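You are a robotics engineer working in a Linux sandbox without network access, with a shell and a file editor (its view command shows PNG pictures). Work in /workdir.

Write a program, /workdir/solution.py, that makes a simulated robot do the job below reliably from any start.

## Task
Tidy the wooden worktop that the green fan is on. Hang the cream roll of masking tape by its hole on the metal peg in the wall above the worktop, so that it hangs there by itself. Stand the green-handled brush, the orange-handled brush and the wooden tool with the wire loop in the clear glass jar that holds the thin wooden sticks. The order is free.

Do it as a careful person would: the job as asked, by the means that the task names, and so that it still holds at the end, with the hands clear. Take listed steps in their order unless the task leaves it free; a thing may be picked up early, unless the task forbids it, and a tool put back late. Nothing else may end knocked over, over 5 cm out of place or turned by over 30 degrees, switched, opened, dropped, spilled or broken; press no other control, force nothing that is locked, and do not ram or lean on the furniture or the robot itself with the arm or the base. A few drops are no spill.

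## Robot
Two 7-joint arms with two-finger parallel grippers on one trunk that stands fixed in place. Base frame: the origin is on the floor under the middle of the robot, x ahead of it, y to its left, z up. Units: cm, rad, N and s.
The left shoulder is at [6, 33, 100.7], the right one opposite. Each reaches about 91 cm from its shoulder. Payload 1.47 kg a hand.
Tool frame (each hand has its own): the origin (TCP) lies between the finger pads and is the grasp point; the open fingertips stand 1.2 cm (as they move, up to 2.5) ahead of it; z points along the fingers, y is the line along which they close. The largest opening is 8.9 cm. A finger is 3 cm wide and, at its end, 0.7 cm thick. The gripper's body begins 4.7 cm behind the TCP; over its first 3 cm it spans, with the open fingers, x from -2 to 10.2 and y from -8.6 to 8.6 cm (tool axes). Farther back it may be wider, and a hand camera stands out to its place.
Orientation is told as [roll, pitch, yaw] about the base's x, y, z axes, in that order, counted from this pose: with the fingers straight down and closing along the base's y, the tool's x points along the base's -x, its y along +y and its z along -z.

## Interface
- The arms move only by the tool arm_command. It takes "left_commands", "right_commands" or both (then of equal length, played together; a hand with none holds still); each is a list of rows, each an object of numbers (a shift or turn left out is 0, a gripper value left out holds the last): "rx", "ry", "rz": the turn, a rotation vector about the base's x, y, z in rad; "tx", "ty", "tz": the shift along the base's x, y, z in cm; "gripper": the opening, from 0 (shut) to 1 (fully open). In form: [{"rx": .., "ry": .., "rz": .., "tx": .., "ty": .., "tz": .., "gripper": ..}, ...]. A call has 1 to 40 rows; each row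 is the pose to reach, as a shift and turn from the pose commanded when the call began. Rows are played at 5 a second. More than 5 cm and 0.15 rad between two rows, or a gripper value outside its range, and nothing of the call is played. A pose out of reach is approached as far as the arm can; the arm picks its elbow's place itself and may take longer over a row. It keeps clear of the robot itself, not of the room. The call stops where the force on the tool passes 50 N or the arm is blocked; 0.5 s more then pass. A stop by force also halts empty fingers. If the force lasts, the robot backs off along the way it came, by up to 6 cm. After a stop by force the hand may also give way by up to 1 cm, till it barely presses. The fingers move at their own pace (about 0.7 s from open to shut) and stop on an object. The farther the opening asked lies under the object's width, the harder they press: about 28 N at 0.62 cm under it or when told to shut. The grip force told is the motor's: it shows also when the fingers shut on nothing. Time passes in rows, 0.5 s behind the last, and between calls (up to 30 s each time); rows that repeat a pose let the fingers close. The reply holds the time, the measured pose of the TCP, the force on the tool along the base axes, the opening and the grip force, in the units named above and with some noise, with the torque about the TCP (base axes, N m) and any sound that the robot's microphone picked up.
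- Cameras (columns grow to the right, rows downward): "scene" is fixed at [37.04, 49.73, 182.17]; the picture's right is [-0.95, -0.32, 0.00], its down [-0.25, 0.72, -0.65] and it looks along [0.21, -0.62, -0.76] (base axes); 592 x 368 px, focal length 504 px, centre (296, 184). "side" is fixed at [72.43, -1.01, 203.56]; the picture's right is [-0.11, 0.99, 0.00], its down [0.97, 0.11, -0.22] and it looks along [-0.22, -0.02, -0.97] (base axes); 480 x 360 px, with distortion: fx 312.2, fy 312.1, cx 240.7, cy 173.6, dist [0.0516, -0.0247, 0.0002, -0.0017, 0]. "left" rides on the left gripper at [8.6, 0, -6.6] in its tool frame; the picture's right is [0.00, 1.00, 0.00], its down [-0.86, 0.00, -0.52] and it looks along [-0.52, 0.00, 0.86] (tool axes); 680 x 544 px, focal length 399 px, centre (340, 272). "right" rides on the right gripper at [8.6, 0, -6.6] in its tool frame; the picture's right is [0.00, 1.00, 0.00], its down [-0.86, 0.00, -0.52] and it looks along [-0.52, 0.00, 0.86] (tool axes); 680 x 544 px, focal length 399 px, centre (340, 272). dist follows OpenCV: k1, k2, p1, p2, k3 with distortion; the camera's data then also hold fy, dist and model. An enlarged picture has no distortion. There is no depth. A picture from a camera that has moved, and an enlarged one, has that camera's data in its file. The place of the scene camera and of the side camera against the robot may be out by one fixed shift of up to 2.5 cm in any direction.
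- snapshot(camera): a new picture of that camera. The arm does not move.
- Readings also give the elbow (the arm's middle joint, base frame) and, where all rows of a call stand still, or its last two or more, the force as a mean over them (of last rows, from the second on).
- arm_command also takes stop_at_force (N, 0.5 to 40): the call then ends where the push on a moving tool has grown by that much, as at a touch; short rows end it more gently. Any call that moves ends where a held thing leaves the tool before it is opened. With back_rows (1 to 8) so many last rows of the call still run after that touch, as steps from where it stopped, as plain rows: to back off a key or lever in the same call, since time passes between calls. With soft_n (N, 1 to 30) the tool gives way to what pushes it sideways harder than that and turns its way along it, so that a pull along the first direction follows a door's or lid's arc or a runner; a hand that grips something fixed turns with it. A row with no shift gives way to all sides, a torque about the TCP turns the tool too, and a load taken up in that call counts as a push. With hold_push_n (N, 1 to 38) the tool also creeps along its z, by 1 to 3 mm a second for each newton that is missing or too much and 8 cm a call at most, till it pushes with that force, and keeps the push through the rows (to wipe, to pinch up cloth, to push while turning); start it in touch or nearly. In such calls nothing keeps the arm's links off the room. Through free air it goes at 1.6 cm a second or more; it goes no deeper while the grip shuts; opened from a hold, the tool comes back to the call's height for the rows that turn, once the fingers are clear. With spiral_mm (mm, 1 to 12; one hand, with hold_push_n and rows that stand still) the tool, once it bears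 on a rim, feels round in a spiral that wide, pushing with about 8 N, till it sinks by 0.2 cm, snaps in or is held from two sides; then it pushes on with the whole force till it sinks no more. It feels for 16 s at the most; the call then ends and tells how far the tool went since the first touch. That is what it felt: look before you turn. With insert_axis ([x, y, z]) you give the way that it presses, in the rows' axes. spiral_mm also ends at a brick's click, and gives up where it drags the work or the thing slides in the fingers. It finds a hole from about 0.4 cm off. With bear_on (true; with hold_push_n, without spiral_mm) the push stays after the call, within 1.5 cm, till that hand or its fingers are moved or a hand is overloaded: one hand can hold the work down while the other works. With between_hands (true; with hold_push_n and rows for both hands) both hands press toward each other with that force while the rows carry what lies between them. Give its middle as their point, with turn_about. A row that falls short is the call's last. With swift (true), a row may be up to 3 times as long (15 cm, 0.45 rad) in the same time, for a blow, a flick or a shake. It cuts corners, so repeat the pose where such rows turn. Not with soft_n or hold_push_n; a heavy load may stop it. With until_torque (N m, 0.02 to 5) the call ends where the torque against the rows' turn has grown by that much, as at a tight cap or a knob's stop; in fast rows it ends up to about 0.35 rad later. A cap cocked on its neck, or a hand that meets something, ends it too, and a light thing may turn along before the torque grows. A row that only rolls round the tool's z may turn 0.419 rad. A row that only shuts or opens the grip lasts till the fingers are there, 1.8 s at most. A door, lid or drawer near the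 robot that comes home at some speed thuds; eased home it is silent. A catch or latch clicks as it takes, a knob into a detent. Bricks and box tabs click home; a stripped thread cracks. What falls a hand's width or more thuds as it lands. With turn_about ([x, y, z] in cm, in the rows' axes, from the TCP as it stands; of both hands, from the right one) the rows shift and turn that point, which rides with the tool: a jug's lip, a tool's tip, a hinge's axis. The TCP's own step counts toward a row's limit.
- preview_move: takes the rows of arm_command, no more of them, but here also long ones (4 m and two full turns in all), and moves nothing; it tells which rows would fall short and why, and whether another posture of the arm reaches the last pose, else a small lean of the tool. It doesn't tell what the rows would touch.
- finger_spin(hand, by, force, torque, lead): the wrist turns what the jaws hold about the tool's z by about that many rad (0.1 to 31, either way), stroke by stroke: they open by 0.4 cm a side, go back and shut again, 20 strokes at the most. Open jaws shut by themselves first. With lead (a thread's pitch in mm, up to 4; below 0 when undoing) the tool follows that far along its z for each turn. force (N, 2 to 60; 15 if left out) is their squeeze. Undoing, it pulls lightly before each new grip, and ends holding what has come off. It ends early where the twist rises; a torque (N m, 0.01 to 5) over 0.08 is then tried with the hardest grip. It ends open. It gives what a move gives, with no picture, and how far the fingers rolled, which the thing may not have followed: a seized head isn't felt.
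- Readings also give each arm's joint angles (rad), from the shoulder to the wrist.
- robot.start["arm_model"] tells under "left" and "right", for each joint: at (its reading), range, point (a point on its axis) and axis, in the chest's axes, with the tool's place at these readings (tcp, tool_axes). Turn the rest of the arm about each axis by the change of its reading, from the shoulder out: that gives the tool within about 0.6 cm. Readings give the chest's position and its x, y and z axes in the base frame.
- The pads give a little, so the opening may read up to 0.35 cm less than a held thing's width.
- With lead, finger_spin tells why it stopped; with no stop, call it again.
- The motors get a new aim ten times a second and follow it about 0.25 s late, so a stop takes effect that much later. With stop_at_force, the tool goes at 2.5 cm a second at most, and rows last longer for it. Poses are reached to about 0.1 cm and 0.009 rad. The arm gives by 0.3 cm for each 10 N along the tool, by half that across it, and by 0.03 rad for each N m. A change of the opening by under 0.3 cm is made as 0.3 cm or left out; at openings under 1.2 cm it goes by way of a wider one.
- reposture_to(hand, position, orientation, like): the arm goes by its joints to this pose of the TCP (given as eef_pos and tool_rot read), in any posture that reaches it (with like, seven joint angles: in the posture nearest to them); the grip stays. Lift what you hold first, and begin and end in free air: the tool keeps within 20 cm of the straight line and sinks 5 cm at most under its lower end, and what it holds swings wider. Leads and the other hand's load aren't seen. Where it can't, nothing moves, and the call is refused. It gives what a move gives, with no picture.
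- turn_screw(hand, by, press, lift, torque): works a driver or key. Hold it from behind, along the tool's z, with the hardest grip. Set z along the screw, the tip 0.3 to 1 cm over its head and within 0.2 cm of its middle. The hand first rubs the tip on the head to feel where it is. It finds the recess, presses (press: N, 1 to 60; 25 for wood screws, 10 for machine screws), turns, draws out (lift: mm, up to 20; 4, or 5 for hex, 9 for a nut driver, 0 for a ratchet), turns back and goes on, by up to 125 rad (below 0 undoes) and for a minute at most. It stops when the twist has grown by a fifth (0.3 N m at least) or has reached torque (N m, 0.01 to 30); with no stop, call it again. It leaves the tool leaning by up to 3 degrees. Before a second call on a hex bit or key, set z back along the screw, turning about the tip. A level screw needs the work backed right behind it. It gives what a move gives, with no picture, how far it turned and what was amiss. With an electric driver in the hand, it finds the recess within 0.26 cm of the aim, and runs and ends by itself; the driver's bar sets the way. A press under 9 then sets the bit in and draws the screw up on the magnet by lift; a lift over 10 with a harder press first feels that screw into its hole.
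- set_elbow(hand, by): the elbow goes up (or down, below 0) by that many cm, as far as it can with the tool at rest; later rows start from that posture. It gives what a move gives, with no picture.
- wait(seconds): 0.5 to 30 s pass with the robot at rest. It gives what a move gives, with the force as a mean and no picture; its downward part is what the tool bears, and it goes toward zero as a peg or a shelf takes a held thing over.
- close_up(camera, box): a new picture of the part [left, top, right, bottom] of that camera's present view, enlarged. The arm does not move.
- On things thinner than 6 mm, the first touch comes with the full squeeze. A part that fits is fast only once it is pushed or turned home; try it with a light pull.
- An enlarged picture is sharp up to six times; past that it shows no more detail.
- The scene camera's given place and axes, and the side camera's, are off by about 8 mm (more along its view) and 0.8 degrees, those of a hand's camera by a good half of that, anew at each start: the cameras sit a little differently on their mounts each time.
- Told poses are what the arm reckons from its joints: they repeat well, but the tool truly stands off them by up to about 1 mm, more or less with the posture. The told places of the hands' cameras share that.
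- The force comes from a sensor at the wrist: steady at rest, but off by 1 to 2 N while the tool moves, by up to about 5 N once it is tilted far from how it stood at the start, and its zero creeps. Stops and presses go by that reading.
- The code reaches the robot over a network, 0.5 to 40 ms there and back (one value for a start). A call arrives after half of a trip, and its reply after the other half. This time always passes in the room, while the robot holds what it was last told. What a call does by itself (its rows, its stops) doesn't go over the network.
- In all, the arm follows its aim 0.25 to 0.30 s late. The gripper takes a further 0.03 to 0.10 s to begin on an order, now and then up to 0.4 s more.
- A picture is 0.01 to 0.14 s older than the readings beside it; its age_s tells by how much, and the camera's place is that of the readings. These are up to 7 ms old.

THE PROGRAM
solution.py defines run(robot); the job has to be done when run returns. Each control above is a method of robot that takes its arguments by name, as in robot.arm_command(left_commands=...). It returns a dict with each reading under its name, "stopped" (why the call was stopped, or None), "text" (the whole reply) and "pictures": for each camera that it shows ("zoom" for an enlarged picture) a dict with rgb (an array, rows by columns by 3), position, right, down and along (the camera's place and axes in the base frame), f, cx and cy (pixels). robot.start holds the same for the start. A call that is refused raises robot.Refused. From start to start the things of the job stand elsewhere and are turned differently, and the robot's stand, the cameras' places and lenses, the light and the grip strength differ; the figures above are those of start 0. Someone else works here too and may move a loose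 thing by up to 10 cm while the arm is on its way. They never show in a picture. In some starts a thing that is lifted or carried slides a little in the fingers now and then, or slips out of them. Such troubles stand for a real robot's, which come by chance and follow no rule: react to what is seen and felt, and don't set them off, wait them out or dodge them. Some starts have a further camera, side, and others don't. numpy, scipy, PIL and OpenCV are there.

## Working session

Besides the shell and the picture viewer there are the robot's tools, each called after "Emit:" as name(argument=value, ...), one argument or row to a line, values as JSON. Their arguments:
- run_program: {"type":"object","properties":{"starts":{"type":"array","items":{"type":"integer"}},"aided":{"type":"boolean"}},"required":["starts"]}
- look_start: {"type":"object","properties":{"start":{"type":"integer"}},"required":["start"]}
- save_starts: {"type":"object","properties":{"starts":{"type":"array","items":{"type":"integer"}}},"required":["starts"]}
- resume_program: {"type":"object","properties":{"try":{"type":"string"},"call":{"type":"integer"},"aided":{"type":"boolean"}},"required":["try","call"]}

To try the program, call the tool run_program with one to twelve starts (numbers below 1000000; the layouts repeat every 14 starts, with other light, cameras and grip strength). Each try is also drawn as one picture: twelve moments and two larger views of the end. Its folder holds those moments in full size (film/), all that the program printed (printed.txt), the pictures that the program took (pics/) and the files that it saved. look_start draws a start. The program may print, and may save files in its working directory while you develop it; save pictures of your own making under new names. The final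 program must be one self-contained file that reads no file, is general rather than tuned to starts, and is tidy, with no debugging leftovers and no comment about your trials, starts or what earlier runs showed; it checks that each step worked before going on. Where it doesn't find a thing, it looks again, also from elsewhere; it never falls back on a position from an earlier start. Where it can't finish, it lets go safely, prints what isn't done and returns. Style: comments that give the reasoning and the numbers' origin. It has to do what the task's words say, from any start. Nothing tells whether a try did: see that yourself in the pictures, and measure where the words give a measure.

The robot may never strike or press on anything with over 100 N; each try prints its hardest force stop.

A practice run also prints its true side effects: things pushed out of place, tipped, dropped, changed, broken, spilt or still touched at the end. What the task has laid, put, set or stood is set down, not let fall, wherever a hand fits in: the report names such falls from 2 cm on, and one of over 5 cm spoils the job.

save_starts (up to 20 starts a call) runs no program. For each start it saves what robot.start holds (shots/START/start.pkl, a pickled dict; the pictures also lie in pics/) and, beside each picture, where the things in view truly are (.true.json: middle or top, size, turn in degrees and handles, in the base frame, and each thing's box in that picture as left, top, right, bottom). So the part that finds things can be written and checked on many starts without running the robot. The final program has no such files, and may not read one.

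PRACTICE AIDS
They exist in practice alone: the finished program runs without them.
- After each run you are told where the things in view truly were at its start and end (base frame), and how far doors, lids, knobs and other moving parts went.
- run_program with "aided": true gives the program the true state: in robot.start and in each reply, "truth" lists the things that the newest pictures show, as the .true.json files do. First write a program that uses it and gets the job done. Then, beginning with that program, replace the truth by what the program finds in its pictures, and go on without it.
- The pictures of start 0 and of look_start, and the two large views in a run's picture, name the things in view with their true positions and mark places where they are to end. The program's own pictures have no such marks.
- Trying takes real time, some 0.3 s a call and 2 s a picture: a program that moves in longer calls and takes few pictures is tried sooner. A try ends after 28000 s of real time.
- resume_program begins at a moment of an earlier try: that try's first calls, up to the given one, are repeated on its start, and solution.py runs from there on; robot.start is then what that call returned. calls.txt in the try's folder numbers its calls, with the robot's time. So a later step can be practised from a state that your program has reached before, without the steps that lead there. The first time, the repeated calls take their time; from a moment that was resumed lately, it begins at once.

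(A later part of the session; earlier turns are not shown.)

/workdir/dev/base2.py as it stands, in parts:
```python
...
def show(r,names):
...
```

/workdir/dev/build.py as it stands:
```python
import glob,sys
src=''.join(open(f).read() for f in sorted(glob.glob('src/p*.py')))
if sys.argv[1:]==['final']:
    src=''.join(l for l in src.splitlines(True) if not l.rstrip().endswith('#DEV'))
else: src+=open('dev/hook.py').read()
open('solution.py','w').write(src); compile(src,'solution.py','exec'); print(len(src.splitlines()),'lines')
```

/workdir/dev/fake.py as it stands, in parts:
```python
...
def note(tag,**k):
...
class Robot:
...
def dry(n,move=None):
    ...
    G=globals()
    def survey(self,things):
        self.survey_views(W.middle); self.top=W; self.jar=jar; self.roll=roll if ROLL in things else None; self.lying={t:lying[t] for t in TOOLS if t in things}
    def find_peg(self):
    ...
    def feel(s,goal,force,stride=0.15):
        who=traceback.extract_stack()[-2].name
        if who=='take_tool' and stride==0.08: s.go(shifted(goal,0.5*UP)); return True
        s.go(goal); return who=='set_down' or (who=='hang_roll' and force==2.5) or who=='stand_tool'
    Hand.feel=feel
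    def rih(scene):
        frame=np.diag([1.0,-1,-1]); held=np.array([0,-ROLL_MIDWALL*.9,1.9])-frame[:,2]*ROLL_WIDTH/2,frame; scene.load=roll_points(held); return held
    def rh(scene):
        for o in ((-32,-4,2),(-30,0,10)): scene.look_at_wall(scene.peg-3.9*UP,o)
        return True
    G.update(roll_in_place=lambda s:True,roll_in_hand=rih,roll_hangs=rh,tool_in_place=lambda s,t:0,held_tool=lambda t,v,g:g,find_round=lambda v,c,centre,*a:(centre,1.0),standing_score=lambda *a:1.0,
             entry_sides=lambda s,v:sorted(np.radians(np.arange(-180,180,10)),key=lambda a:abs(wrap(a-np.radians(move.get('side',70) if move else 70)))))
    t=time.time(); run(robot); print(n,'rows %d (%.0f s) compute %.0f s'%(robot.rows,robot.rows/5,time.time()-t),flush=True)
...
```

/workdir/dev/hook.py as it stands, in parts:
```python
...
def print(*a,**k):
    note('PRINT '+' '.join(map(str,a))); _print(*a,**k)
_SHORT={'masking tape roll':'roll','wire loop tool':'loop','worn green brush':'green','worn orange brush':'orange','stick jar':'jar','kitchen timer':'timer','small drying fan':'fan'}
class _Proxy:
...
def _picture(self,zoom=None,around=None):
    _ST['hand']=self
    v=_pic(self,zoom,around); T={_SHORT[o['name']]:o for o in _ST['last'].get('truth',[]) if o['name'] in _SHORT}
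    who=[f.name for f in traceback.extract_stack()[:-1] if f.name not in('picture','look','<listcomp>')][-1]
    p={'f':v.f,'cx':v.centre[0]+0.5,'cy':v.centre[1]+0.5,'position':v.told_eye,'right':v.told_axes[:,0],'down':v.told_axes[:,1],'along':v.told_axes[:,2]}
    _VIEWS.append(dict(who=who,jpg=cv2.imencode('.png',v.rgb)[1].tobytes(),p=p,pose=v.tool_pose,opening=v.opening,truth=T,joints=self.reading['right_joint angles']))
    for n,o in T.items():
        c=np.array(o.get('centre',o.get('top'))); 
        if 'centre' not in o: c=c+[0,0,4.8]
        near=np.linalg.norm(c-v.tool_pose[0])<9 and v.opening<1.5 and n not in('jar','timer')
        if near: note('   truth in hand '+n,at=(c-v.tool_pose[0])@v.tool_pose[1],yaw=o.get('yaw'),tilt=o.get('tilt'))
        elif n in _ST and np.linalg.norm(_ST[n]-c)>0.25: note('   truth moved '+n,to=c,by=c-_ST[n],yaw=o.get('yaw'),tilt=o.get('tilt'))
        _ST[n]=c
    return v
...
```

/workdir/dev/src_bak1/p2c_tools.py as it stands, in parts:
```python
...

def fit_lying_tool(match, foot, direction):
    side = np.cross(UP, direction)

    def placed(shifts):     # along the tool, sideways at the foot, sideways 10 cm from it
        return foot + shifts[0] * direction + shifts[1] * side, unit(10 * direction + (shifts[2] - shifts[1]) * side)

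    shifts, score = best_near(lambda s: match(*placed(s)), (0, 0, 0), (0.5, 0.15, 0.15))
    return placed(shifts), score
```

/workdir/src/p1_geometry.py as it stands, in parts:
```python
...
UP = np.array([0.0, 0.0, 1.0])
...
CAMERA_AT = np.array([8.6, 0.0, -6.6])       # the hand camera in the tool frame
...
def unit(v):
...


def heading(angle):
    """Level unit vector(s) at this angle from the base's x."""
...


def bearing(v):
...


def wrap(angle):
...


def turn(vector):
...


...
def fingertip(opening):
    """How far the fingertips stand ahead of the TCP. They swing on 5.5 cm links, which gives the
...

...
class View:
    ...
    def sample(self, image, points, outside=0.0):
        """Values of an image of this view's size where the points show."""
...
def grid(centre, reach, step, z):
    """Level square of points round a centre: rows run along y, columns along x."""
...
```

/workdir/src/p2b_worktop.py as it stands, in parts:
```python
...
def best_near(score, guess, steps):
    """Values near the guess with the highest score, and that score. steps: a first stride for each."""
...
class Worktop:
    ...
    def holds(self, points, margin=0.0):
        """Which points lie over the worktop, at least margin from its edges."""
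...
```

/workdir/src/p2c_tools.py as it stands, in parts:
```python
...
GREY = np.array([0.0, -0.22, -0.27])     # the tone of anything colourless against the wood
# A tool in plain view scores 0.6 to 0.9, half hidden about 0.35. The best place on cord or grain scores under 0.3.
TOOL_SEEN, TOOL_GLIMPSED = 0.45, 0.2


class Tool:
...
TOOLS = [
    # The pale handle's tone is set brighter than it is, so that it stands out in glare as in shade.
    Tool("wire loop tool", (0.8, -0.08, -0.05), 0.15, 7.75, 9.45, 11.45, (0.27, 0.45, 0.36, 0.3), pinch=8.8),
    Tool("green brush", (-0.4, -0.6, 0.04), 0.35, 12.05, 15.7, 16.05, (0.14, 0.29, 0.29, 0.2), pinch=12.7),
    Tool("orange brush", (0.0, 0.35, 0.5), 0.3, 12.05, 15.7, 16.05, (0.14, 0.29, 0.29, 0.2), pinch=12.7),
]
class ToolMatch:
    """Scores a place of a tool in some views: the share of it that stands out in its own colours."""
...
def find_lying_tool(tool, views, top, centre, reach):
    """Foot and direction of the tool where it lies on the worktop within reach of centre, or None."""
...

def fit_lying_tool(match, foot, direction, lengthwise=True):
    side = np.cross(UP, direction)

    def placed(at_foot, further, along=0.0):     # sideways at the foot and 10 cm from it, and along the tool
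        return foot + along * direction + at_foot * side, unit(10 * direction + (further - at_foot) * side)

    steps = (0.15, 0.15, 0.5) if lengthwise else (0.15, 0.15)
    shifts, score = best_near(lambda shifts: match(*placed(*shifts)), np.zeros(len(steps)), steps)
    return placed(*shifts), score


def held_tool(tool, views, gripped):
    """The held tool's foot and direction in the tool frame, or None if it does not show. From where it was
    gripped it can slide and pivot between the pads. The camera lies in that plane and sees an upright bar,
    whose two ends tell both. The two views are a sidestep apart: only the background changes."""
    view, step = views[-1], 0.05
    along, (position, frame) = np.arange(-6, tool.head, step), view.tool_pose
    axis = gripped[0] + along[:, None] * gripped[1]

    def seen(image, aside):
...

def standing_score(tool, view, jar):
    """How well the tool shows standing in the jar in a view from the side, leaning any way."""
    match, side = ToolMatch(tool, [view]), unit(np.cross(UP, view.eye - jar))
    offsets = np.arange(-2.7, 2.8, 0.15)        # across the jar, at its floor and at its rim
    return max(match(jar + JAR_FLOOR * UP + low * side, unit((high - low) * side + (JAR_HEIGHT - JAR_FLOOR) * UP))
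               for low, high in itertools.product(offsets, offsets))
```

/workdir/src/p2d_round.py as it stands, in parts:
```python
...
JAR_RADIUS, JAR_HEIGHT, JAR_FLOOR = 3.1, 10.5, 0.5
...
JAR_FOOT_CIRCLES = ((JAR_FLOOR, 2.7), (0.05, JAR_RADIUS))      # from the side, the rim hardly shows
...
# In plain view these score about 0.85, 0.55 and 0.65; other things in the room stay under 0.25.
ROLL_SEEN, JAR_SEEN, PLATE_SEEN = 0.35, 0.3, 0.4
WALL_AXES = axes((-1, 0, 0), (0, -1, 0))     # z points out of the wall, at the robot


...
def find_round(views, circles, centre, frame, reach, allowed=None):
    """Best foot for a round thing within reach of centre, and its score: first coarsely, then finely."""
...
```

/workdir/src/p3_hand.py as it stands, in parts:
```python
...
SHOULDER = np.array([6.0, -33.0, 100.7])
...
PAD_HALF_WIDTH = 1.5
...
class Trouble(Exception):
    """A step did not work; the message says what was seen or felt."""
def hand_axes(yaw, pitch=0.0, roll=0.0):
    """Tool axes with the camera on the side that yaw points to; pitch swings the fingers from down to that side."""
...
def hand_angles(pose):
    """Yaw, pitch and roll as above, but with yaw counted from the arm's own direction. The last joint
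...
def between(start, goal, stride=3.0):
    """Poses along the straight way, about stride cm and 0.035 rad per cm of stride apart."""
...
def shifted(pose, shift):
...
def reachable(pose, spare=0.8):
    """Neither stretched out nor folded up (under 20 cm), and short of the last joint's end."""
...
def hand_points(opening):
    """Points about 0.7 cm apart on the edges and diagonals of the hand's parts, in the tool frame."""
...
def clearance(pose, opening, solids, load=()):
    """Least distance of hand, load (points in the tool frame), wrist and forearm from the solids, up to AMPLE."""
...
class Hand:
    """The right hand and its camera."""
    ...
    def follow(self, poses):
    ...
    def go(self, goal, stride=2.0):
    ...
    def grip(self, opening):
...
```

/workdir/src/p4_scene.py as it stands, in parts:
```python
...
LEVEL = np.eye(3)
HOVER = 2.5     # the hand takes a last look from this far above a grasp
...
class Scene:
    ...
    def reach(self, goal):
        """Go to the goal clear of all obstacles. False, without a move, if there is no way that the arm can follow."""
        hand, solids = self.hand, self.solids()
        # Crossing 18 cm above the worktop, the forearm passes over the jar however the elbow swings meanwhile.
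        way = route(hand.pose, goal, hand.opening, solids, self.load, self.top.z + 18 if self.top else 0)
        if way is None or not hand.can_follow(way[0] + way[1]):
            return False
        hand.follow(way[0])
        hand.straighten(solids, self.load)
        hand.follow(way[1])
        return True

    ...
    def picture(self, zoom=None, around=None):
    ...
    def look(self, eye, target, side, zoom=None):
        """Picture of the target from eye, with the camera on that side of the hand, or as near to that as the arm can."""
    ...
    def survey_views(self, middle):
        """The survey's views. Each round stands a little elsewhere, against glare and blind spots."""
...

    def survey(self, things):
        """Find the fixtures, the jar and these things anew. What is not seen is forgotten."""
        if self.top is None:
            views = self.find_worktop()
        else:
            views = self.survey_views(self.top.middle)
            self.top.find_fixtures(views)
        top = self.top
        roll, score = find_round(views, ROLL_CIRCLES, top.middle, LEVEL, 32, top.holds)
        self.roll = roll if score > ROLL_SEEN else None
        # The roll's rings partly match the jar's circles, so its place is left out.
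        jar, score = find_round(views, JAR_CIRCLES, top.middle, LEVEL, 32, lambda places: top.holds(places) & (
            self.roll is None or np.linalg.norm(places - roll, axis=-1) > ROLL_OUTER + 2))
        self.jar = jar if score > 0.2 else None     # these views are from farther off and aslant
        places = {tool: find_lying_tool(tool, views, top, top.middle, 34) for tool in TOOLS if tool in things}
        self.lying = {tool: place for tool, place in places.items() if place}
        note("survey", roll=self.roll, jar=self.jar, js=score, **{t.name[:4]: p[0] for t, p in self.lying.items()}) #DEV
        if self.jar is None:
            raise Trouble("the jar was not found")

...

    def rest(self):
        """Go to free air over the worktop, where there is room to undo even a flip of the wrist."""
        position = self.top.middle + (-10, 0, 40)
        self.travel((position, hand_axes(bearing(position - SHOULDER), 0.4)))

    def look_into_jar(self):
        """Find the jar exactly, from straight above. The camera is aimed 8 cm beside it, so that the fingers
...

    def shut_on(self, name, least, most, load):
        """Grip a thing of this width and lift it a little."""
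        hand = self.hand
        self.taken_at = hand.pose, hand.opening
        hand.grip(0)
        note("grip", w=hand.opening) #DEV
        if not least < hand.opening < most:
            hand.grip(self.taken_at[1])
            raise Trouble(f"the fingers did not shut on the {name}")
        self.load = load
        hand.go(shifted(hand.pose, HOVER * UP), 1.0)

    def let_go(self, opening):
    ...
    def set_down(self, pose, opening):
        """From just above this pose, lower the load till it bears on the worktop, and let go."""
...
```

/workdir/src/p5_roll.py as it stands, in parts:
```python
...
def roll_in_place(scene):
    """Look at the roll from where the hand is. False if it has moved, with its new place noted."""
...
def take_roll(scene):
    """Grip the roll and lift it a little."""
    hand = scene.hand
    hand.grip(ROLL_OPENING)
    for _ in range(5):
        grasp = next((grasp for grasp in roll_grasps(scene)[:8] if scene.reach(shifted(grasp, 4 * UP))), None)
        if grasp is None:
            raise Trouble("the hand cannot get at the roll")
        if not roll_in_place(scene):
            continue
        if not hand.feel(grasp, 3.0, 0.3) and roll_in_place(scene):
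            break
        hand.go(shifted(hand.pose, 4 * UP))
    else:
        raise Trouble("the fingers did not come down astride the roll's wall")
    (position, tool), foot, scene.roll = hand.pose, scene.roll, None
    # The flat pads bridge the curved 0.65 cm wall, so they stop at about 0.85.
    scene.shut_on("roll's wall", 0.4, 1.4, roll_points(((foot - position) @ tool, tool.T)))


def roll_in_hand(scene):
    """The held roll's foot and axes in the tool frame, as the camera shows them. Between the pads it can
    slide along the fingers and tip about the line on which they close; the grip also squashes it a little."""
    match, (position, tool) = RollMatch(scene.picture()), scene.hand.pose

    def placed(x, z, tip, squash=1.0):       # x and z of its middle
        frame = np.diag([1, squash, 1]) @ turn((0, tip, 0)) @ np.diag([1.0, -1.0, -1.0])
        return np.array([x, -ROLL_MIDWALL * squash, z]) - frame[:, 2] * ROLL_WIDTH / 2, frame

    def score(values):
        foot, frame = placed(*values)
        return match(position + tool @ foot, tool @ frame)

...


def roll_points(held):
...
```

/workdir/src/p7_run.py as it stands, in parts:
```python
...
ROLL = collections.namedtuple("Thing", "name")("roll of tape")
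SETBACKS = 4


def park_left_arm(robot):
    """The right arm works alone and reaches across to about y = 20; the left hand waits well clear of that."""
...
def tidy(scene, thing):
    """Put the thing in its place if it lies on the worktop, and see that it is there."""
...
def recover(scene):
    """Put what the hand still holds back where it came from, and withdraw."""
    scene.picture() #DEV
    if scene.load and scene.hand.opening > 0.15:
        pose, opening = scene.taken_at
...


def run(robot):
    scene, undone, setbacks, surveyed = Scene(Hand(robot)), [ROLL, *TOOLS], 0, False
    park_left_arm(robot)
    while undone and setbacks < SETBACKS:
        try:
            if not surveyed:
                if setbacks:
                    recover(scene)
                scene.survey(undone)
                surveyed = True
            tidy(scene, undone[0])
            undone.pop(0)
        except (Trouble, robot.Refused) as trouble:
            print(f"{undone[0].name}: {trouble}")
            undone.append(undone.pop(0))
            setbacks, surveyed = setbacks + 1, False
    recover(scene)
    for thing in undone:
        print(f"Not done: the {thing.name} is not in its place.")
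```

```bash
cd /workdir && python - <<'EOF'
import re
# ---------------- p2c: held_tool, single picture
s=open('src/p2c_tools.py').read()
a=s.index('def held_tool'); b=s.index('def standing_score')
s=s[:a]+'''def held_tool(tool, view, gripped):
    """The held tool's foot and direction in the tool frame, or None if it does not show. From where it was
    gripped it can slide and pivot between the pads. The camera lies in that plane and sees an upright bar,
    whose two ends tell both. The foot has to have bare wood behind it."""
    (position, frame), step = view.tool_pose, 0.05
    along = np.arange(-6, tool.head, step)
    axis = gripped[0] + along[:, None] * gripped[1]

    def tone(aside):
        return view.sample(view.tone, position + (axis + np.multiply.outer(aside, (0, 1, 0))) @ frame.T)

    # The ferrule begins where the hue steps from the handle's to grey; brightness says nothing between the pads.
    hue = tone(np.outer((-0.12, 0, 0.12), np.ones_like(along))).mean(0)[:, 1:]
    coloured = np.linalg.norm(hue - GREY[1:], axis=-1) - np.linalg.norm(hue - tool.tone[1:], axis=-1)
    steps = np.correlate(coloured, np.repeat((1, -1), round(0.8 / step)), "same") * step
    end = np.argmax(np.where(np.abs(along - tool.handle + 1) < 2, steps, -np.inf))
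    # From there outward, the handle runs as far as it keeps its own tone against both its flanks.
    runs = []
    for skew in np.arange(-0.04, 0.041, 0.005):
        middle = skew * (tool.pinch - along)
        inside = tone(middle + np.outer((-0.5, 0, 0.5), tool.radius(along))).mean(0)
        flanks = tone(middle + np.outer((-1, 1), tool.radius(np.maximum(along, 3)) + 0.2))
        own = np.median(inside[(along > 1) & (along < tool.handle - 2)], axis=0)
        off = [np.linalg.norm((part - own) * (0.4, 1, 1), axis=-1) / 0.15 for part in (inside, flanks)]
        gains = np.cumsum(np.tanh(np.maximum(off[1].min(0) - off[0], 0))[end::-1] - 0.35) * step
        runs.append((gains.max(), end - gains.argmax(), middle))
    gain, start, middle = max(runs, key=lambda run: run[0])
    # The foot is one handle's length from the ferrule, on the line of sight to the bar's end. Seen at
    # about 45 degrees, the edge of the blunt end shows one radius further out than its middle.
    eye = (view.eye - position) @ frame
    sight = unit(axis[start] + tool.radii[0] * gripped[1] + (0, middle[start], 0) - eye)
    nearest = eye + sight * (sight @ (axis[end] - eye))
    beyond = tool.handle ** 2 - np.sum((axis[end] - nearest) ** 2)
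    note("tool held", gain=gain / tool.handle, start=along[start], end=along[end] - tool.handle, skew=middle[start], step=steps[end]) #DEV
    if gain < 0.1 * tool.handle or beyond < 0:
        return None
    foot = nearest + np.sqrt(beyond) * sight
    return foot, unit(axis[end] - foot)


'''+s[b:]
s=s.replace('''def fit_lying_tool(match, foot, direction, lengthwise=True):
    side = np.cross(UP, direction)

    def placed(at_foot, further, along=0.0):     # sideways at the foot and 10 cm from it, and along the tool
        return foot + along * direction + at_foot * side, unit(10 * direction + (further - at_foot) * side)

    steps = (0.15, 0.15, 0.5) if lengthwise else (0.15, 0.15)
    shifts, score = best_near(lambda shifts: match(*placed(*shifts)), np.zeros(len(steps)), steps)
''','''def fit_lying_tool(match, foot, direction):
    """The best place near this one, and its score."""
    side = np.cross(UP, direction)

    def placed(at_foot, further, along):     # sideways at the foot and 10 cm from it, and along the tool
        return foot + along * direction + at_foot * side, unit(10 * direction + (further - at_foot) * side)

    shifts, score = best_near(lambda shifts: match(*placed(*shifts)), np.zeros(3), (0.15, 0.15, 0.5))
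''')
open('src/p2c_tools.py','w').write(s)

# ---------------- p4
s=open('src/p4_scene.py').read()
s=s.replace('''    def survey(self, things):
        """Find the fixtures, the jar and these things anew. What is not seen is forgotten."""''','''    def survey(self):
        """Find the fixtures, the jar and whatever lies on the worktop anew. What is not seen is forgotten."""''')
s=s.replace("for tool in TOOLS if tool in things}","for tool in TOOLS}")
s=s.replace('''    def shut_on(self, name, least, most, load):
        """Grip a thing of this width and lift it a little."""''','''    def shut_on(self, least, most, load):
        """Grip a thing of this width and lift it a little. False, with the fingers open again, if it is not there."""''')
s=s.replace('''            raise Trouble(f"the fingers did not shut on the {name}")
        self.load = load
        hand.go(shifted(hand.pose, HOVER * UP), 1.0)
''','''            return False
        self.load = load
        hand.go(shifted(hand.pose, HOVER * UP), 1.0)
        return True
''')
s=s.replace('''    def rest(self):''','''    def sees_jar(self):
        """Whether the jar's foot shows, from where the hand is, at the place where it was last seen."""
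        jar, score = find_round([self.picture()], JAR_FOOT_CIRCLES, self.jar, LEVEL, 1.5)
        note("jar side", s=score, d=jar - self.jar) #DEV
        return score > JAR_GLIMPSED and np.linalg.norm(jar - self.jar) < 0.7

    def rest(self):''')
open('src/p4_scene.py','w').write(s)

s=open('src/p2d_round.py').read()
s=s.replace("ROLL_SEEN, JAR_SEEN, PLATE_SEEN = 0.35, 0.3, 0.4\n","ROLL_SEEN, JAR_SEEN, PLATE_SEEN = 0.35, 0.3, 0.4\nJAR_GLIMPSED = 0.2      # from far off or aslant, the glass scores only about 0.4\n")
open('src/p2d_round.py','w').write(s)
s=open('src/p4_scene.py').read()
s=s.replace("self.jar = jar if score > 0.2 else None     # these views are from farther off and aslant","self.jar = jar if score > JAR_GLIMPSED else None")
open('src/p4_scene.py','w').write(s)

# ---------------- p5
s=open('src/p5_roll.py').read()
a=s.index('        if not hand.feel(grasp, 3.0, 0.3) and roll_in_place(scene):'); b=s.index('def roll_in_hand')
s=s[:a]+'''        if not hand.feel(grasp, 3.0, 0.3) and roll_in_place(scene):
            position, tool = hand.pose
            # The flat pads bridge the curved 0.65 cm wall, so they stop at about 0.85.
            if scene.shut_on(0.4, 1.4, roll_points(((scene.roll - position) @ tool, tool.T))):
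                scene.roll = None
                return
        hand.go(shifted(hand.pose, 4 * UP))
    raise Trouble("the fingers did not get hold of the roll's wall")


'''+s[b:]
open('src/p5_roll.py','w').write(s)
EOF
cat > src/p6_stand.py <<'EOF'


# ---------------------------------------------------------------------------
# Taking a tool. The hand leans over its head and pinches the ferrule with the pads' corners.
# A quarter turn then hangs it foot down, with the hand beside the jar and clear of the sticks.
# ---------------------------------------------------------------------------

LEANS = np.radians((55, 45))    # the more the hand leans, the nearer it gets to the rim later
# held: the tool's foot and direction in the tool frame, once the fingers have shut
Grasp = collections.namedtuple("Grasp", "pose opening along held for_jar")
# The outline of a pad, seen along the closing line.
PAD_OUTLINE = np.vstack([np.linspace((-PAD_HALF_WIDTH, 0, fingertip(1)), (PAD_HALF_WIDTH, 0, fingertip(1)), 30),
                         *(np.linspace((x, 0, fingertip(1)), (x, 0, -1), 30) for x in (-PAD_HALF_WIDTH, PAD_HALF_WIDTH))])


def pinch(tool, place, z, along, yaw, pitch, roll=0.0, spare=0.8, for_jar=False):
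    """Grasp of a lying tool at this place along it, with the lowest corner of the pads on the wood."""
    foot, direction = place
    frame, radius, point = hand_axes(yaw, pitch, roll), tool.radius(along), foot + along * direction
    pad = PAD_OUTLINE @ frame.T
    span = pad[pad[:, 2] < pad[:, 2].min() + 1.5 * radius] @ heading(yaw)      # the part that meets the tool
    skew = abs(np.sin(yaw - bearing(direction)))
    # Room for the tool between the pads, also where it passes askew, and some to spare on each side.
    opening = (np.ptp(span) * skew + 2 * radius) / np.sqrt(1 - skew ** 2) + 2 * spare
    position = point - heading(yaw) * (span.max() + span.min()) / 2
    position[2] = z - pad[:, 2].min() + (opening / 2 + 0.7) * abs(np.sin(roll))
    # Shutting, the pads centre the tool and turn it square to them.
    squared = unit(direction @ frame * (1, 0, 1))
    held = (point - position) @ frame * (1, 0, 1) - along * squared, squared
    return Grasp((position, frame), opening, along, held, for_jar)


def tool_points(tool, place):
    return np.linspace(place[0], place[0] + tool.length * place[1], 12)


def room_for(grasp, solids):
    """Least clearance of the hand on its way down to the grasp."""
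    poses = [shifted(grasp.pose, rise * UP) for rise in (0, HOVER / 2, HOVER)]
    room = np.inf if all(map(reachable, poses)) else -np.inf
    for pose in poses:
        room = min(room, clearance(pose, grasp.opening, solids)) if room > 0 else room
    return room


def jar_pinches(tool, place, z):
    return [pinch(tool, place, z, tool.pinch, bearing(-place[1]), lean, for_jar=True) for lean in LEANS]


def tool_grasps(scene, tool):
    """Grasps, best first: those that serve for the jar, then any by which to lay the tool somewhere better."""
    place, z, solids = scene.lying[tool], scene.top.z, scene.solids("worktop", tool.name)
    for grasp in jar_pinches(tool, place, z):
        # The pads need the wood under them to feel its level.
        if room_for(grasp, solids) > 1.2 and scene.top.holds(place[0] + tool.pinch * place[1], 1.0):
            yield grasp
    alongs = [along for along in np.arange(1.5, tool.handle + 1, 1.0)
              if tool.radius(along) > 0.24 and scene.top.holds(place[0] + along * place[1], 1.0)]
    # Square grasps first; only a tool wedged between obstacles needs the hand askew or tipped sideways.
    for skews, rolls, spare, least in (((0,), (0,), 0.8, 1.2), ((0, 15, -15, 30, -30, 40, -40), (0, 5, -5), 0.45, 0.2)):
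        rated = []
        for along, side, pitch, skew, roll in itertools.product(alongs, (0, 180), (0, 15, -15, 30, -30, 45, 60), skews, rolls):
            if roll and tool.radius(along) < 0.35:      # tipped pads would miss a thin handle
                continue
            grasp = pinch(tool, place, z, along, bearing(place[1]) + np.radians(side + skew), *np.radians((pitch, roll)), spare)
            room = room_for(grasp, solids)
            if room > least:
                # A tool taken askew swings round as the pads shut, and needs room for that and for the lift.
                lifted = grasp.pose[0] + tool_points(tool, grasp.held) @ grasp.pose[1].T + np.outer((0, 1, 2), UP)[:, None]
                cramped = max(1.0 - min(solid.clearance(lifted).min() for solid in solids), 0)
                awkward = abs(along - tool.length / 2) / 20 + abs(pitch) / 200 + abs(skew) / 150 + abs(roll) / 25
                rated.append((min(room, 2.0) - cramped - awkward, grasp))
        yield from (grasp for _, grasp in sorted(rated, key=lambda pair: -pair[0])[:8])


def look_at_tool(scene, tool):
    """Find the tool anew from close above, and return how far it has moved. Two views a sidestep apart agree
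    only on what lies on the wood, not on glare or the sticks. They aim short, to see past the fingers."""
    before = tool_points(tool, scene.lying[tool])
    centre = before.mean(0)
    out = heading(bearing(centre - SHOULDER))
    views = [scene.look(centre + 33 * UP + aside * np.cross(UP, out), centre - 6 * out, out) for aside in (4, -4)]
    place = find_lying_tool(tool, views, scene.top, centre, 19)
    note("tool look", s=scene.top.last_score, centre=place and place[0] + place[1] * tool.length / 2, yaw=place and np.degrees(bearing(place[1]))) #DEV
    if place is None:
        raise Trouble(f"the {tool.name} is no longer near where it was seen")
    scene.lying[tool] = place
    return np.linalg.norm(tool_points(tool, place) - before, axis=1).max()


def tool_in_place(scene, tool, grasp):
    """Whether the tool still shows at its place, from just above the grasp. Only a plain view tells it lengthwise."""
    foot, direction = scene.lying[tool]
    seen, score = fit_lying_tool(ToolMatch(tool, [scene.picture()]), foot, direction)
    shift = seen[0] - foot + grasp.along * (seen[1] - direction)
    note("glimpse", s=score, aside=np.cross(direction, shift)[2], along=shift @ direction) #DEV
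    return (score > TOOL_GLIMPSED and abs(np.cross(direction, shift)[2]) < 0.3
            and (score < TOOL_SEEN or abs(shift @ direction) < 0.8))


def take_tool(scene, tool):
    """Grip the tool and lift it a little. Returns the grasp."""
    hand, doubted = scene.hand, False
    for _ in range(5):
        # If the look from above finds it unmoved after a doubt, the fingers only hid it.
        certain = look_at_tool(scene, tool) < 0.4 and doubted
        for grasp in tool_grasps(scene, tool):
            hand.grip(grasp.opening)
            if scene.reach(shifted(grasp.pose, HOVER * UP)):
                break
        else:
            raise Trouble(f"the hand cannot get at the {tool.name}")
        note("grasp", tool=tool.name, s=grasp.along, jar=grasp.for_jar, ang=np.degrees(hand_angles(grasp.pose)), op=grasp.opening, room=room_for(grasp, scene.solids("worktop", tool.name)), j=hand.reading["right_joint angles"]) #DEV
        doubted = not (certain or tool_in_place(scene, tool, grasp))
        if doubted:
            continue
        if not hand.feel(shifted(grasp.pose, 0.4 * UP), 3.0, 0.3):
            hand.feel(shifted(grasp.pose, -0.5 * UP), 3.0, 0.08)      # slowly, so that the pads barely press the wood
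        note("touch", dz=hand.pose[0][2] - grasp.pose[0][2]) #DEV
        # Higher than the wood, the fingers have come down on the tool or on something else.
        if hand.pose[0][2] - grasp.pose[0][2] < 0.3:
            hand.go(shifted(hand.pose, 0.05 * UP))
            width = 2 * tool.radius(grasp.along)
            if scene.shut_on(max(width - 0.4, 0.2), width + 0.35, [tool_points(tool, grasp.held)]):
                del scene.lying[tool]
                return grasp
        hand.go(shifted(grasp.pose, HOVER * UP), 1.0)
    raise Trouble(f"the fingers did not get hold of the {tool.name}")


def lay_tool(scene, tool, grasp):
    """Lay the held tool down in the open, turned so that the hand can lean over its head."""
    top, solids, (position, frame) = scene.top, scene.solids("worktop"), scene.taken_at[0]
    spots = grid(top.middle, 24, 3.0, top.z + max(tool.radii)).reshape(-1, 3)
    # Nearest first to a spot 6 cm short of the middle, which is clear of the things along the wall.
    spots = spots[np.argsort(np.linalg.norm(spots - top.middle + (6, 0, 0), axis=1))]
    spots = spots[top.holds(spots, tool.length / 2 + 1)]
    for least, centre, swing in itertools.product((3.0, 1.5), spots, (45, 75, 15, 105, -15, -45)):
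        direction = -heading(bearing(centre - SHOULDER) + np.radians(swing))
        place = centre - direction * tool.length / 2, direction
        laid = turn((bearing(direction) - bearing(frame @ grasp.held[1])) * UP) @ frame
        pose = np.append((centre - laid @ tool_points(tool, grasp.held).mean(0))[:2], position[2]), laid
        if (min(solid.clearance(tool_points(tool, place)) for solid in solids) > least
                and room_for(jar_pinches(tool, place, top.z)[0], solids) > least
                and room_for(grasp._replace(pose=pose), solids) > least
                and scene.reach(shifted(pose, HOVER * UP))):
            break
    else:
        raise Trouble(f"no free place to lay the {tool.name}")
    scene.picture() #DEV
    scene.set_down(pose, grasp.opening)
    scene.lying[tool] = place
    note("laid", centre=centre, yaw=np.degrees(bearing(place[1]))) #DEV


# ---------------------------------------------------------------------------
# Standing it in the jar.
# ---------------------------------------------------------------------------

ENTRY_RADIUS = 1.8      # the foot goes down this far from the jar's axis, on the hand's side of the sticks
ABOVE_RIM = (JAR_HEIGHT + 2.0) * UP
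RELEASE_OPENING = 1.8


def entry_sides(scene, tried):
    """Sides of the jar (as angles), best first: free of sticks, toward the open worktop, not tried in vain.
    From above, an empty jar shows only circles: any edge across them belongs to something that stands in it."""
    view, offsets = scene.look_into_jar(), grid((0, 0), JAR_RADIUS, 0.05, 0)
    sheet = cv2.GaussianBlur(view.sample(view.tone, scene.jar + JAR_HEIGHT * UP + offsets), (0, 0), 1.5)
    gx, gy = (cv2.Sobel(sheet, cv2.CV_32F, *order) / 2 for order in ((1, 0), (0, 1)))
    radius, angle = np.linalg.norm(offsets, axis=-1), np.arctan2(offsets[..., 1], offsets[..., 0])
    across = np.linalg.norm(gx * offsets[..., 1:2] - gy * offsets[..., :1], axis=-1) / np.maximum(radius, 0.5)
    # The floor shows within 2 cm of the middle, and feet there do no harm. What shows further out leans on the rim.
    clutter = np.clip(across / 0.1 - 0.5, 0, 1) * (radius > 2.1) * (radius < JAR_RADIUS - 0.1)

    def cost(side):
        def near(other, width):
            return np.exp(-(wrap(other - side) / width) ** 2)

        return (np.sum(clutter * near(angle, 1.0)) / max(clutter.sum(), 1) + sum(0.2 * near(other, 0.3) for other in tried)
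                - 0.2 * near(bearing(scene.top.middle - scene.jar), 1.0))

    sides = sorted(np.radians(np.arange(-180, 180, 10)), key=cost)
    note("sides", best=[(int(round(np.degrees(s))), cost(s)) for s in sides[:4]]) #DEV
    return sides


def holding_pose(held, foot, side):
    """Hand pose, on that side, that has the held tool's foot at this place. Its head leans 4 degrees
    away from the hand, so that it tips toward the far rim when it is let go."""
    frame = hand_axes(side, np.arctan2(held[1][0], -held[1][2]) + np.radians(4))
    return foot - frame @ held[0], frame


def withdrawn(pose, side):
    """Where the open fingers are clear of the tool that they have let go."""
    return shifted(pose, -3 * pose[1][:, 2] + 2 * heading(side) + UP)


def wait_by_jar(scene, held, side):
    """Hold the tool upright on that side of the jar, where the camera has the jar's foot in view and
    bare wood behind the tool's foot. False if there is no such place, or no room to go in from there."""
    out, solids = heading(side), scene.solids("worktop")
    lowest = holding_pose(held, scene.jar + ENTRY_RADIUS * out + 2 * UP, side)
    if not all(reachable(pose) and clearance(pose, RELEASE_OPENING, scene.solids("jar", "sticks")) > 1.0
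               for pose in (lowest, withdrawn(lowest, side))):
        return False
    for away, aside in itertools.product((13, 18), (7, -7, 10, -10)):
        foot = scene.jar + ABOVE_RIM + away * out + aside * np.cross(UP, out)
        pose = holding_pose(held, foot, side)
        # Lines of sight past the last 3 cm of the tool and 3 cm more, from there on to the wood.
        eye, ends = pose[0] + pose[1] @ CAMERA_AT, foot + np.outer((-3, -1.5, 0, 1.5, 3), UP)
        behind = np.linspace(ends, eye + (ends - eye) * (scene.top.z - eye[2]) / (ends[:, 2:] - eye[2]), 12)
        if (min(solid.clearance(behind).min() for solid in solids) > 1.5 and scene.top.holds(behind[-1], 1).all()
                and reachable(pose, 2.0) and scene.reach(pose)):
            return True
    return False


def lower_into_jar(scene, tool, gripped, side):
    """From beside the jar, take the tool down into it. False, with the tool outside again, if it did not go in."""
    hand, out = scene.hand, heading(side)
    held = held_tool(tool, scene.picture(), gripped)
    if held is None:
        raise Trouble(f"the {tool.name} is not seen in the hand")
    note("   est in hand", at=held[0] + held[1] * tool.length / 2, w=scene.hand.opening) #DEV
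    scene.load = [tool_points(tool, held)]
    if not scene.sees_jar():
        return False
    # The foot comes in over the rim from outside the sticks' reach.
    outside, entry = (holding_pose(held, scene.jar + ABOVE_RIM + away * out, side) for away in (7, ENTRY_RADIUS))
    hand.follow(between(hand.pose, outside, 2.0) + between(outside, entry, 1.0))
    scene.picture() #DEV
    # Down till the foot feels the floor or the fingers are 0.35 cm above the rim.
    points = entry[0] + hand_points(RELEASE_OPENING) @ entry[1].T - scene.jar
    over_rim = points[np.linalg.norm(points[:, :2], axis=1) < JAR_RADIUS + 0.3]
    depth = min(over_rim[:, 2].min() - JAR_HEIGHT - 0.35, ABOVE_RIM[2] - JAR_FLOOR + 0.4)
    touched = hand.feel(shifted(entry, -depth * UP), 2.5, 0.3)
    note("inserted", side=np.degrees(side), touched=touched, foot=hand.pose[0] + hand.pose[1] @ held[0] - scene.jar, depth=depth) #DEV
    # Stopped over 1.5 cm short, it has met a stick or the rim.
    if entry[0][2] - hand.pose[0][2] > depth - 1.5 and scene.sees_jar():
        return True
    hand.follow(between(hand.pose, entry, 1.0) + between(entry, outside, 1.0))
    return False


def stand_tool(scene, tool, gripped, sides):
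    hand, tried = scene.hand, []
    for _ in range(5):
        side = next((side for side in sides if wait_by_jar(scene, gripped, side)), None)
        if side is None:
            raise Trouble("the hand cannot get at the jar")
        if lower_into_jar(scene, tool, gripped, side):
            scene.let_go(RELEASE_OPENING)
            hand.go(withdrawn(hand.pose, side), 0.7)
            hand.go(shifted(hand.pose, 5 * UP + heading(side)))
            return
        tried.append(side)
        sides = entry_sides(scene, tried)
    raise Trouble(f"the {tool.name} did not go into the jar")


def tidy_tool(scene, tool):
    # The jar is looked into first, so that the tool is carried only a short way, and low.
    sides = entry_sides(scene, [])
    for _ in range(4):
        grasp = take_tool(scene, tool)
        if grasp.for_jar:
            return stand_tool(scene, tool, grasp.held, sides)
        lay_tool(scene, tool, grasp)
    raise Trouble(f"the {tool.name} could not be turned to suit the hand")


def tool_stands(scene, tool):
    """Whether the tool shows in the jar. Sticks may hide it from one side, so the hand looks from up to four."""
    for angle in bearing(scene.top.middle - scene.jar) + np.radians((25, 95, -20, 60)):
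        view = scene.look(scene.jar + 18 * heading(angle) + 30 * UP, scene.jar + 5 * UP, heading(angle - np.pi / 2), zoom=2)
        note("stands", s=[standing_score(t, view, scene.jar) for t in TOOLS]) #DEV
        if standing_score(tool, view, scene.jar) > TOOL_STANDS:
            return True
    return False
EOF
python - <<'EOF'
s=open('/workdir/src/p2c_tools.py').read()
s=s.replace("TOOL_SEEN, TOOL_GLIMPSED = 0.45, 0.2\n","TOOL_SEEN, TOOL_GLIMPSED = 0.45, 0.2\nTOOL_STANDS = 0.3       # behind the glass it scores 0.3 to 0.65, and the sticks alone less\n")
open('/workdir/src/p2c_tools.py','w').write(s)
s=open('/workdir/src/p7_run.py').read()
s=s.replace("SETBACKS = 4\n","THINGS = [ROLL, *TOOLS]\nROUNDS = 6\n")
a=s.index('def run(robot)')
s=s[:a]+'''def run(robot):
    """Go through the things in rounds. A setback passes on to the next thing, after a fresh survey.
    Once all are in place, one more round only looks whether they have stayed there."""
    scene, undone, surveyed = Scene(Hand(robot)), set(THINGS), False
    park_left_arm(robot)
    for _ in range(ROUNDS):
        last_look = not undone
        for thing in THINGS:
            try:
                if not surveyed:
                    recover(scene)
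                    scene.survey()
                    surveyed = True
                tidy(scene, thing)
                undone.discard(thing)
            except (Trouble, robot.Refused) as trouble:
                print(f"Setback with the {thing.name}: {trouble}")
                undone.add(thing)
                surveyed = False
        if last_look and not undone:
            break
    recover(scene)
    for thing in undone:
        print(f"Not done: the {thing.name} is not in its place.")
'''
s=s.replace("    scene.picture() #DEV\n    if scene.load","    if scene.top: scene.picture() #DEV\n    if scene.load")
open('/workdir/src/p7_run.py','w').write(s)
s=open('/workdir/dev/fake.py').read()
s=s.replace('''    def survey(self,things):
        self.survey_views(W.middle); self.top=W; self.jar=jar; self.roll=roll if ROLL in things else None; self.lying={t:lying[t] for t in TOOLS if t in things}''','''    def survey(self):
        self.survey_views(W.middle); self.top=W; self.jar=jar
        if self.surveys==1: self.roll=roll; self.lying=dict(lying)
        Scene.cur=self''')
s=s.replace("who=='stand_tool'","who=='lower_into_jar'")
s=s.replace("tool_in_place=lambda s,t:0,","tool_in_place=lambda *a:True,find_lying_tool=lambda t,*a:Scene.cur.lying[t],")
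s=s.replace("entry_sides=lambda s,v:sorted(","entry_sides=lambda s,v:s.look_into_jar() and sorted(")
open('/workdir/dev/fake.py','w').write(s)
s=open('/workdir/dev/hook.py').read()
s=s.replace("'small drying fan':'fan'}","'small drying fan':'fan','findings chest':'box'}").replace("n not in('jar','timer')","n not in('jar','timer','box','fan')")
open('/workdir/dev/hook.py','w').write(s)
EOF
(V=grasp,inserted python dev/fake.py 1 3 5 > /tmp/f1.txt 2>&1 &  V=grasp,inserted python dev/fake.py 9 7 12 > /tmp/f2.txt 2>&1; wait); cat /tmp/f1.txt /tmp/f2.txt | cut -c1-200
```

```text
src/p3_hand.py:174: UserWarning: Gimbal lock detected. Setting third angle to zero since it is not possible to uniquely determine all angles.
  self.reading = self.robot.arm_command(right_commands=self.rows(poses[first:first + 24]), **options)
src/p3_hand.py:217: UserWarning: Gimbal lock detected. Setting third angle to zero since it is not possible to uniquely determine all angles.
  self.reading = self.robot.arm_command(right_commands=[{"gripper": opening / FULL_OPENING}] * 4)
     grasp {'tool': 'wire loop tool', 's': 7.5, 'jar': False, 'ang': [114.19, -30.0, 0.0], 'op': 1.63, 'room': 0.69}
     grasp {'tool': 'wire loop tool', 's': 8.8, 'jar': True, 'ang': [-49.09, 55.0, 0.0], 'op': 2.25, 'room': 4.0}
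     inserted {'side': 80.0, 'touched': True, 'foot': [0.31, 1.77, 3.5], 'depth': 9.0}
     grasp {'tool': 'green brush', 's': 8.5, 'jar': False, 'ang': [-79.1, -0.0, 0.0], 'op': 2.18, 'room': 4.0}
     grasp {'tool': 'green brush', 's': 12.7, 'jar': True, 'ang': [-50.83, 55.0, 0.0], 'op': 2.15, 'room': 3.49}
     inserted {'side': 70.0, 'touched': True, 'foot': [0.62, 1.69, 0.1], 'depth': 12.4}
     grasp {'tool': 'orange brush', 's': 8.5, 'jar': False, 'ang': [152.77, -0.0, 0.0], 'op': 2.18, 'room': 4.0}
     grasp {'tool': 'orange brush', 's': 12.7, 'jar': True, 'ang': [-50.57, 55.0, 0.0], 'op': 2.15, 'room': 4.0}
     inserted {'side': 70.0, 'touched': True, 'foot': [0.62, 1.69, 0.1], 'depth': 12.4}
1 rows 1554 (311 s) compute 11 s
     grasp {'tool': 'wire loop tool', 's': 4.5, 'jar': False, 'ang': [-64.17, 45.0, 0.0], 'op': 3.04, 'room': 0.44}
     grasp {'tool': 'wire loop tool', 's': 8.8, 'jar': True, 'ang': [-48.91, 55.0, 0.0], 'op': 2.25, 'room': 4.0}
     inserted {'side': 80.0, 'touched': True, 'foot': [0.31, 1.77, 3.5], 'depth': 9.0}
     grasp {'tool': 'green brush', 's': 8.5, 'jar': False, 'ang': [-48.79, -0.0, 0.0], 'op': 2.18, 'room': 4.0}
     grasp {'tool': 'green brush', 's': 12.7, 'jar': True, 'ang': [-50.57, 55.0, 0.0], 'op': 2.15, 'room': 4.0}
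     inserted {'side': 70.0, 'touched': True, 'foot': [0.62, 1.69, 0.1], 'depth': 12.4}
     grasp {'tool': 'orange brush', 's': 7.5, 'jar': False, 'ang': [132.62, -30.0, 0.0], 'op': 2.18, 'room': 2.18}
     grasp {'tool': 'orange brush', 's': 12.7, 'jar': True, 'ang': [-50.98, 55.0, 0.0], 'op': 2.15, 'room': 4.0}
     inserted {'side': 70.0, 'touched': True, 'foot': [0.62, 1.69, 0.1], 'depth': 12.4}
3 rows 1544 (309 s) compute 9 s
     grasp {'tool': 'wire loop tool', 's': 5.5, 'jar': False, 'ang': [-46.89, 60.0, 0.0], 'op': 2.64, 'room': 2.37}
     grasp {'tool': 'wire loop tool', 's': 8.8, 'jar': True, 'ang': [83.17, 55.0, 0.0], 'op': 2.25, 'room': 1.89}
     inserted {'side': 80.0, 'touched': True, 'foot': [0.31, 1.77, 3.5], 'depth': 9.0}
     grasp {'tool': 'green brush', 's': 8.5, 'jar': False, 'ang': [-101.98, -0.0, 0.0], 'op': 2.18, 'room': 4.0}
     grasp {'tool': 'green brush', 's': 12.7, 'jar': True, 'ang': [-50.85, 55.0, 0.0], 'op': 2.15, 'room': 4.0}
     inserted {'side': 70.0, 'touched': True, 'foot': [0.62, 1.69, 0.1], 'depth': 12.4}
     grasp {'tool': 'orange brush', 's': 12.7, 'jar': True, 'ang': [-26.43, 55.0, 0.0], 'op': 2.15, 'room': 4.0}
     inserted {'side': 70.0, 'touched': True, 'foot': [0.62, 1.69, 0.1], 'depth': 12.4}
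5 rows 1402 (280 s) compute 11 s
src/p3_hand.py:174: UserWarning: Gimbal lock detected. Setting third angle to zero since it is not possible to uniquely determine all angles.
  self.reading = self.robot.arm_command(right_commands=self.rows(poses[first:first + 24]), **options)
src/p3_hand.py:217: UserWarning: Gimbal lock detected. Setting third angle to zero since it is not possible to uniquely determine all angles.
  self.reading = self.robot.arm_command(right_commands=[{"gripper": opening / FULL_OPENING}] * 4)
     grasp {'tool': 'wire loop tool', 's': 2.5, 'jar': False, 'ang': [58.77, -30.0, 0.0], 'op': 2.99, 'room': 1.86}
     grasp {'tool': 'wire loop tool', 's': 8.8, 'jar': True, 'ang': [-48.98, 55.0, 0.0], 'op': 2.25, 'room': 3.71}
     inserted {'side': 80.0, 'touched': True, 'foot': [0.31, 1.77, 3.5], 'depth': 9.0}
     grasp {'tool': 'green brush', 's': 8.5, 'jar': False, 'ang': [-30.14, -0.0, 0.0], 'op': 2.18, 'room': 4.0}
     grasp {'tool': 'green brush', 's': 12.7, 'jar': True, 'ang': [-50.57, 55.0, 0.0], 'op': 2.15, 'room': 4.0}
     inserted {'side': 70.0, 'touched': True, 'foot': [0.62, 1.69, 0.1], 'depth': 12.4}
     grasp {'tool': 'orange brush', 's': 12.7, 'jar': True, 'ang': [51.53, 45.0, 0.0], 'op': 2.15, 'room': 2.04}
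     inserted {'side': 70.0, 'touched': True, 'foot': [0.62, 1.69, 0.17], 'depth': 12.33}
9 rows 1385 (277 s) compute 9 s
     grasp {'tool': 'wire loop tool', 's': 2.5, 'jar': False, 'ang': [-33.47, 45.0, 0.0], 'op': 2.37, 'room': 2.03}
     grasp {'tool': 'wire loop tool', 's': 8.8, 'jar': True, 'ang': [49.67, 55.0, 0.0], 'op': 2.25, 'room': 3.05}
     inserted {'side': 80.0, 'touched': True, 'foot': [0.31, 1.77, 3.5], 'depth': 9.0}
     grasp {'tool': 'green brush', 's': 8.5, 'jar': False, 'ang': [-75.58, -0.0, 0.0], 'op': 2.18, 'room': 2.9}
     grasp {'tool': 'green brush', 's': 12.7, 'jar': True, 'ang': [-51.53, 55.0, 0.0], 'op': 2.15, 'room': 4.0}
     inserted {'side': 70.0, 'touched': True, 'foot': [0.62, 1.69, 0.1], 'depth': 12.4}
     grasp {'tool': 'orange brush', 's': 8.5, 'jar': False, 'ang': [-54.54, -0.0, 0.0], 'op': 2.18, 'room': 4.0}
     grasp {'tool': 'orange brush', 's': 12.7, 'jar': True, 'ang': [-51.53, 55.0, 0.0], 'op': 2.15, 'room': 4.0}
     inserted {'side': 70.0, 'touched': True, 'foot': [0.62, 1.69, 0.1], 'depth': 12.4}
7 rows 1585 (317 s) compute 7 s
     grasp {'tool': 'wire loop tool', 's': 8.8, 'jar': True, 'ang': [-5.54, 55.0, 0.0], 'op': 2.25, 'room': 2.83}
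     inserted {'side': 80.0, 'touched': True, 'foot': [0.31, 1.77, 3.5], 'depth': 9.0}
     grasp {'tool': 'green brush', 's': 12.7, 'jar': True, 'ang': [-69.62, 55.0, 0.0], 'op': 2.15, 'room': 4.0}
     inserted {'side': 70.0, 'touched': True, 'foot': [0.62, 1.69, 0.1], 'depth': 12.4}
     grasp {'tool': 'orange brush', 's': 8.5, 'jar': False, 'ang': [31.32, -0.0, 0.0], 'op': 2.18, 'room': 2.54}
     grasp {'tool': 'orange brush', 's': 12.7, 'jar': True, 'ang': [-51.53, 55.0, 0.0], 'op': 2.15, 'room': 4.0}
     inserted {'side': 70.0, 'touched': True, 'foot': [0.62, 1.69, 0.1], 'depth': 12.4}
12 rows 1263 (253 s) compute 5 s
```

```bash
cd /workdir && python dev/build.py
```

```text
1553 lines
```

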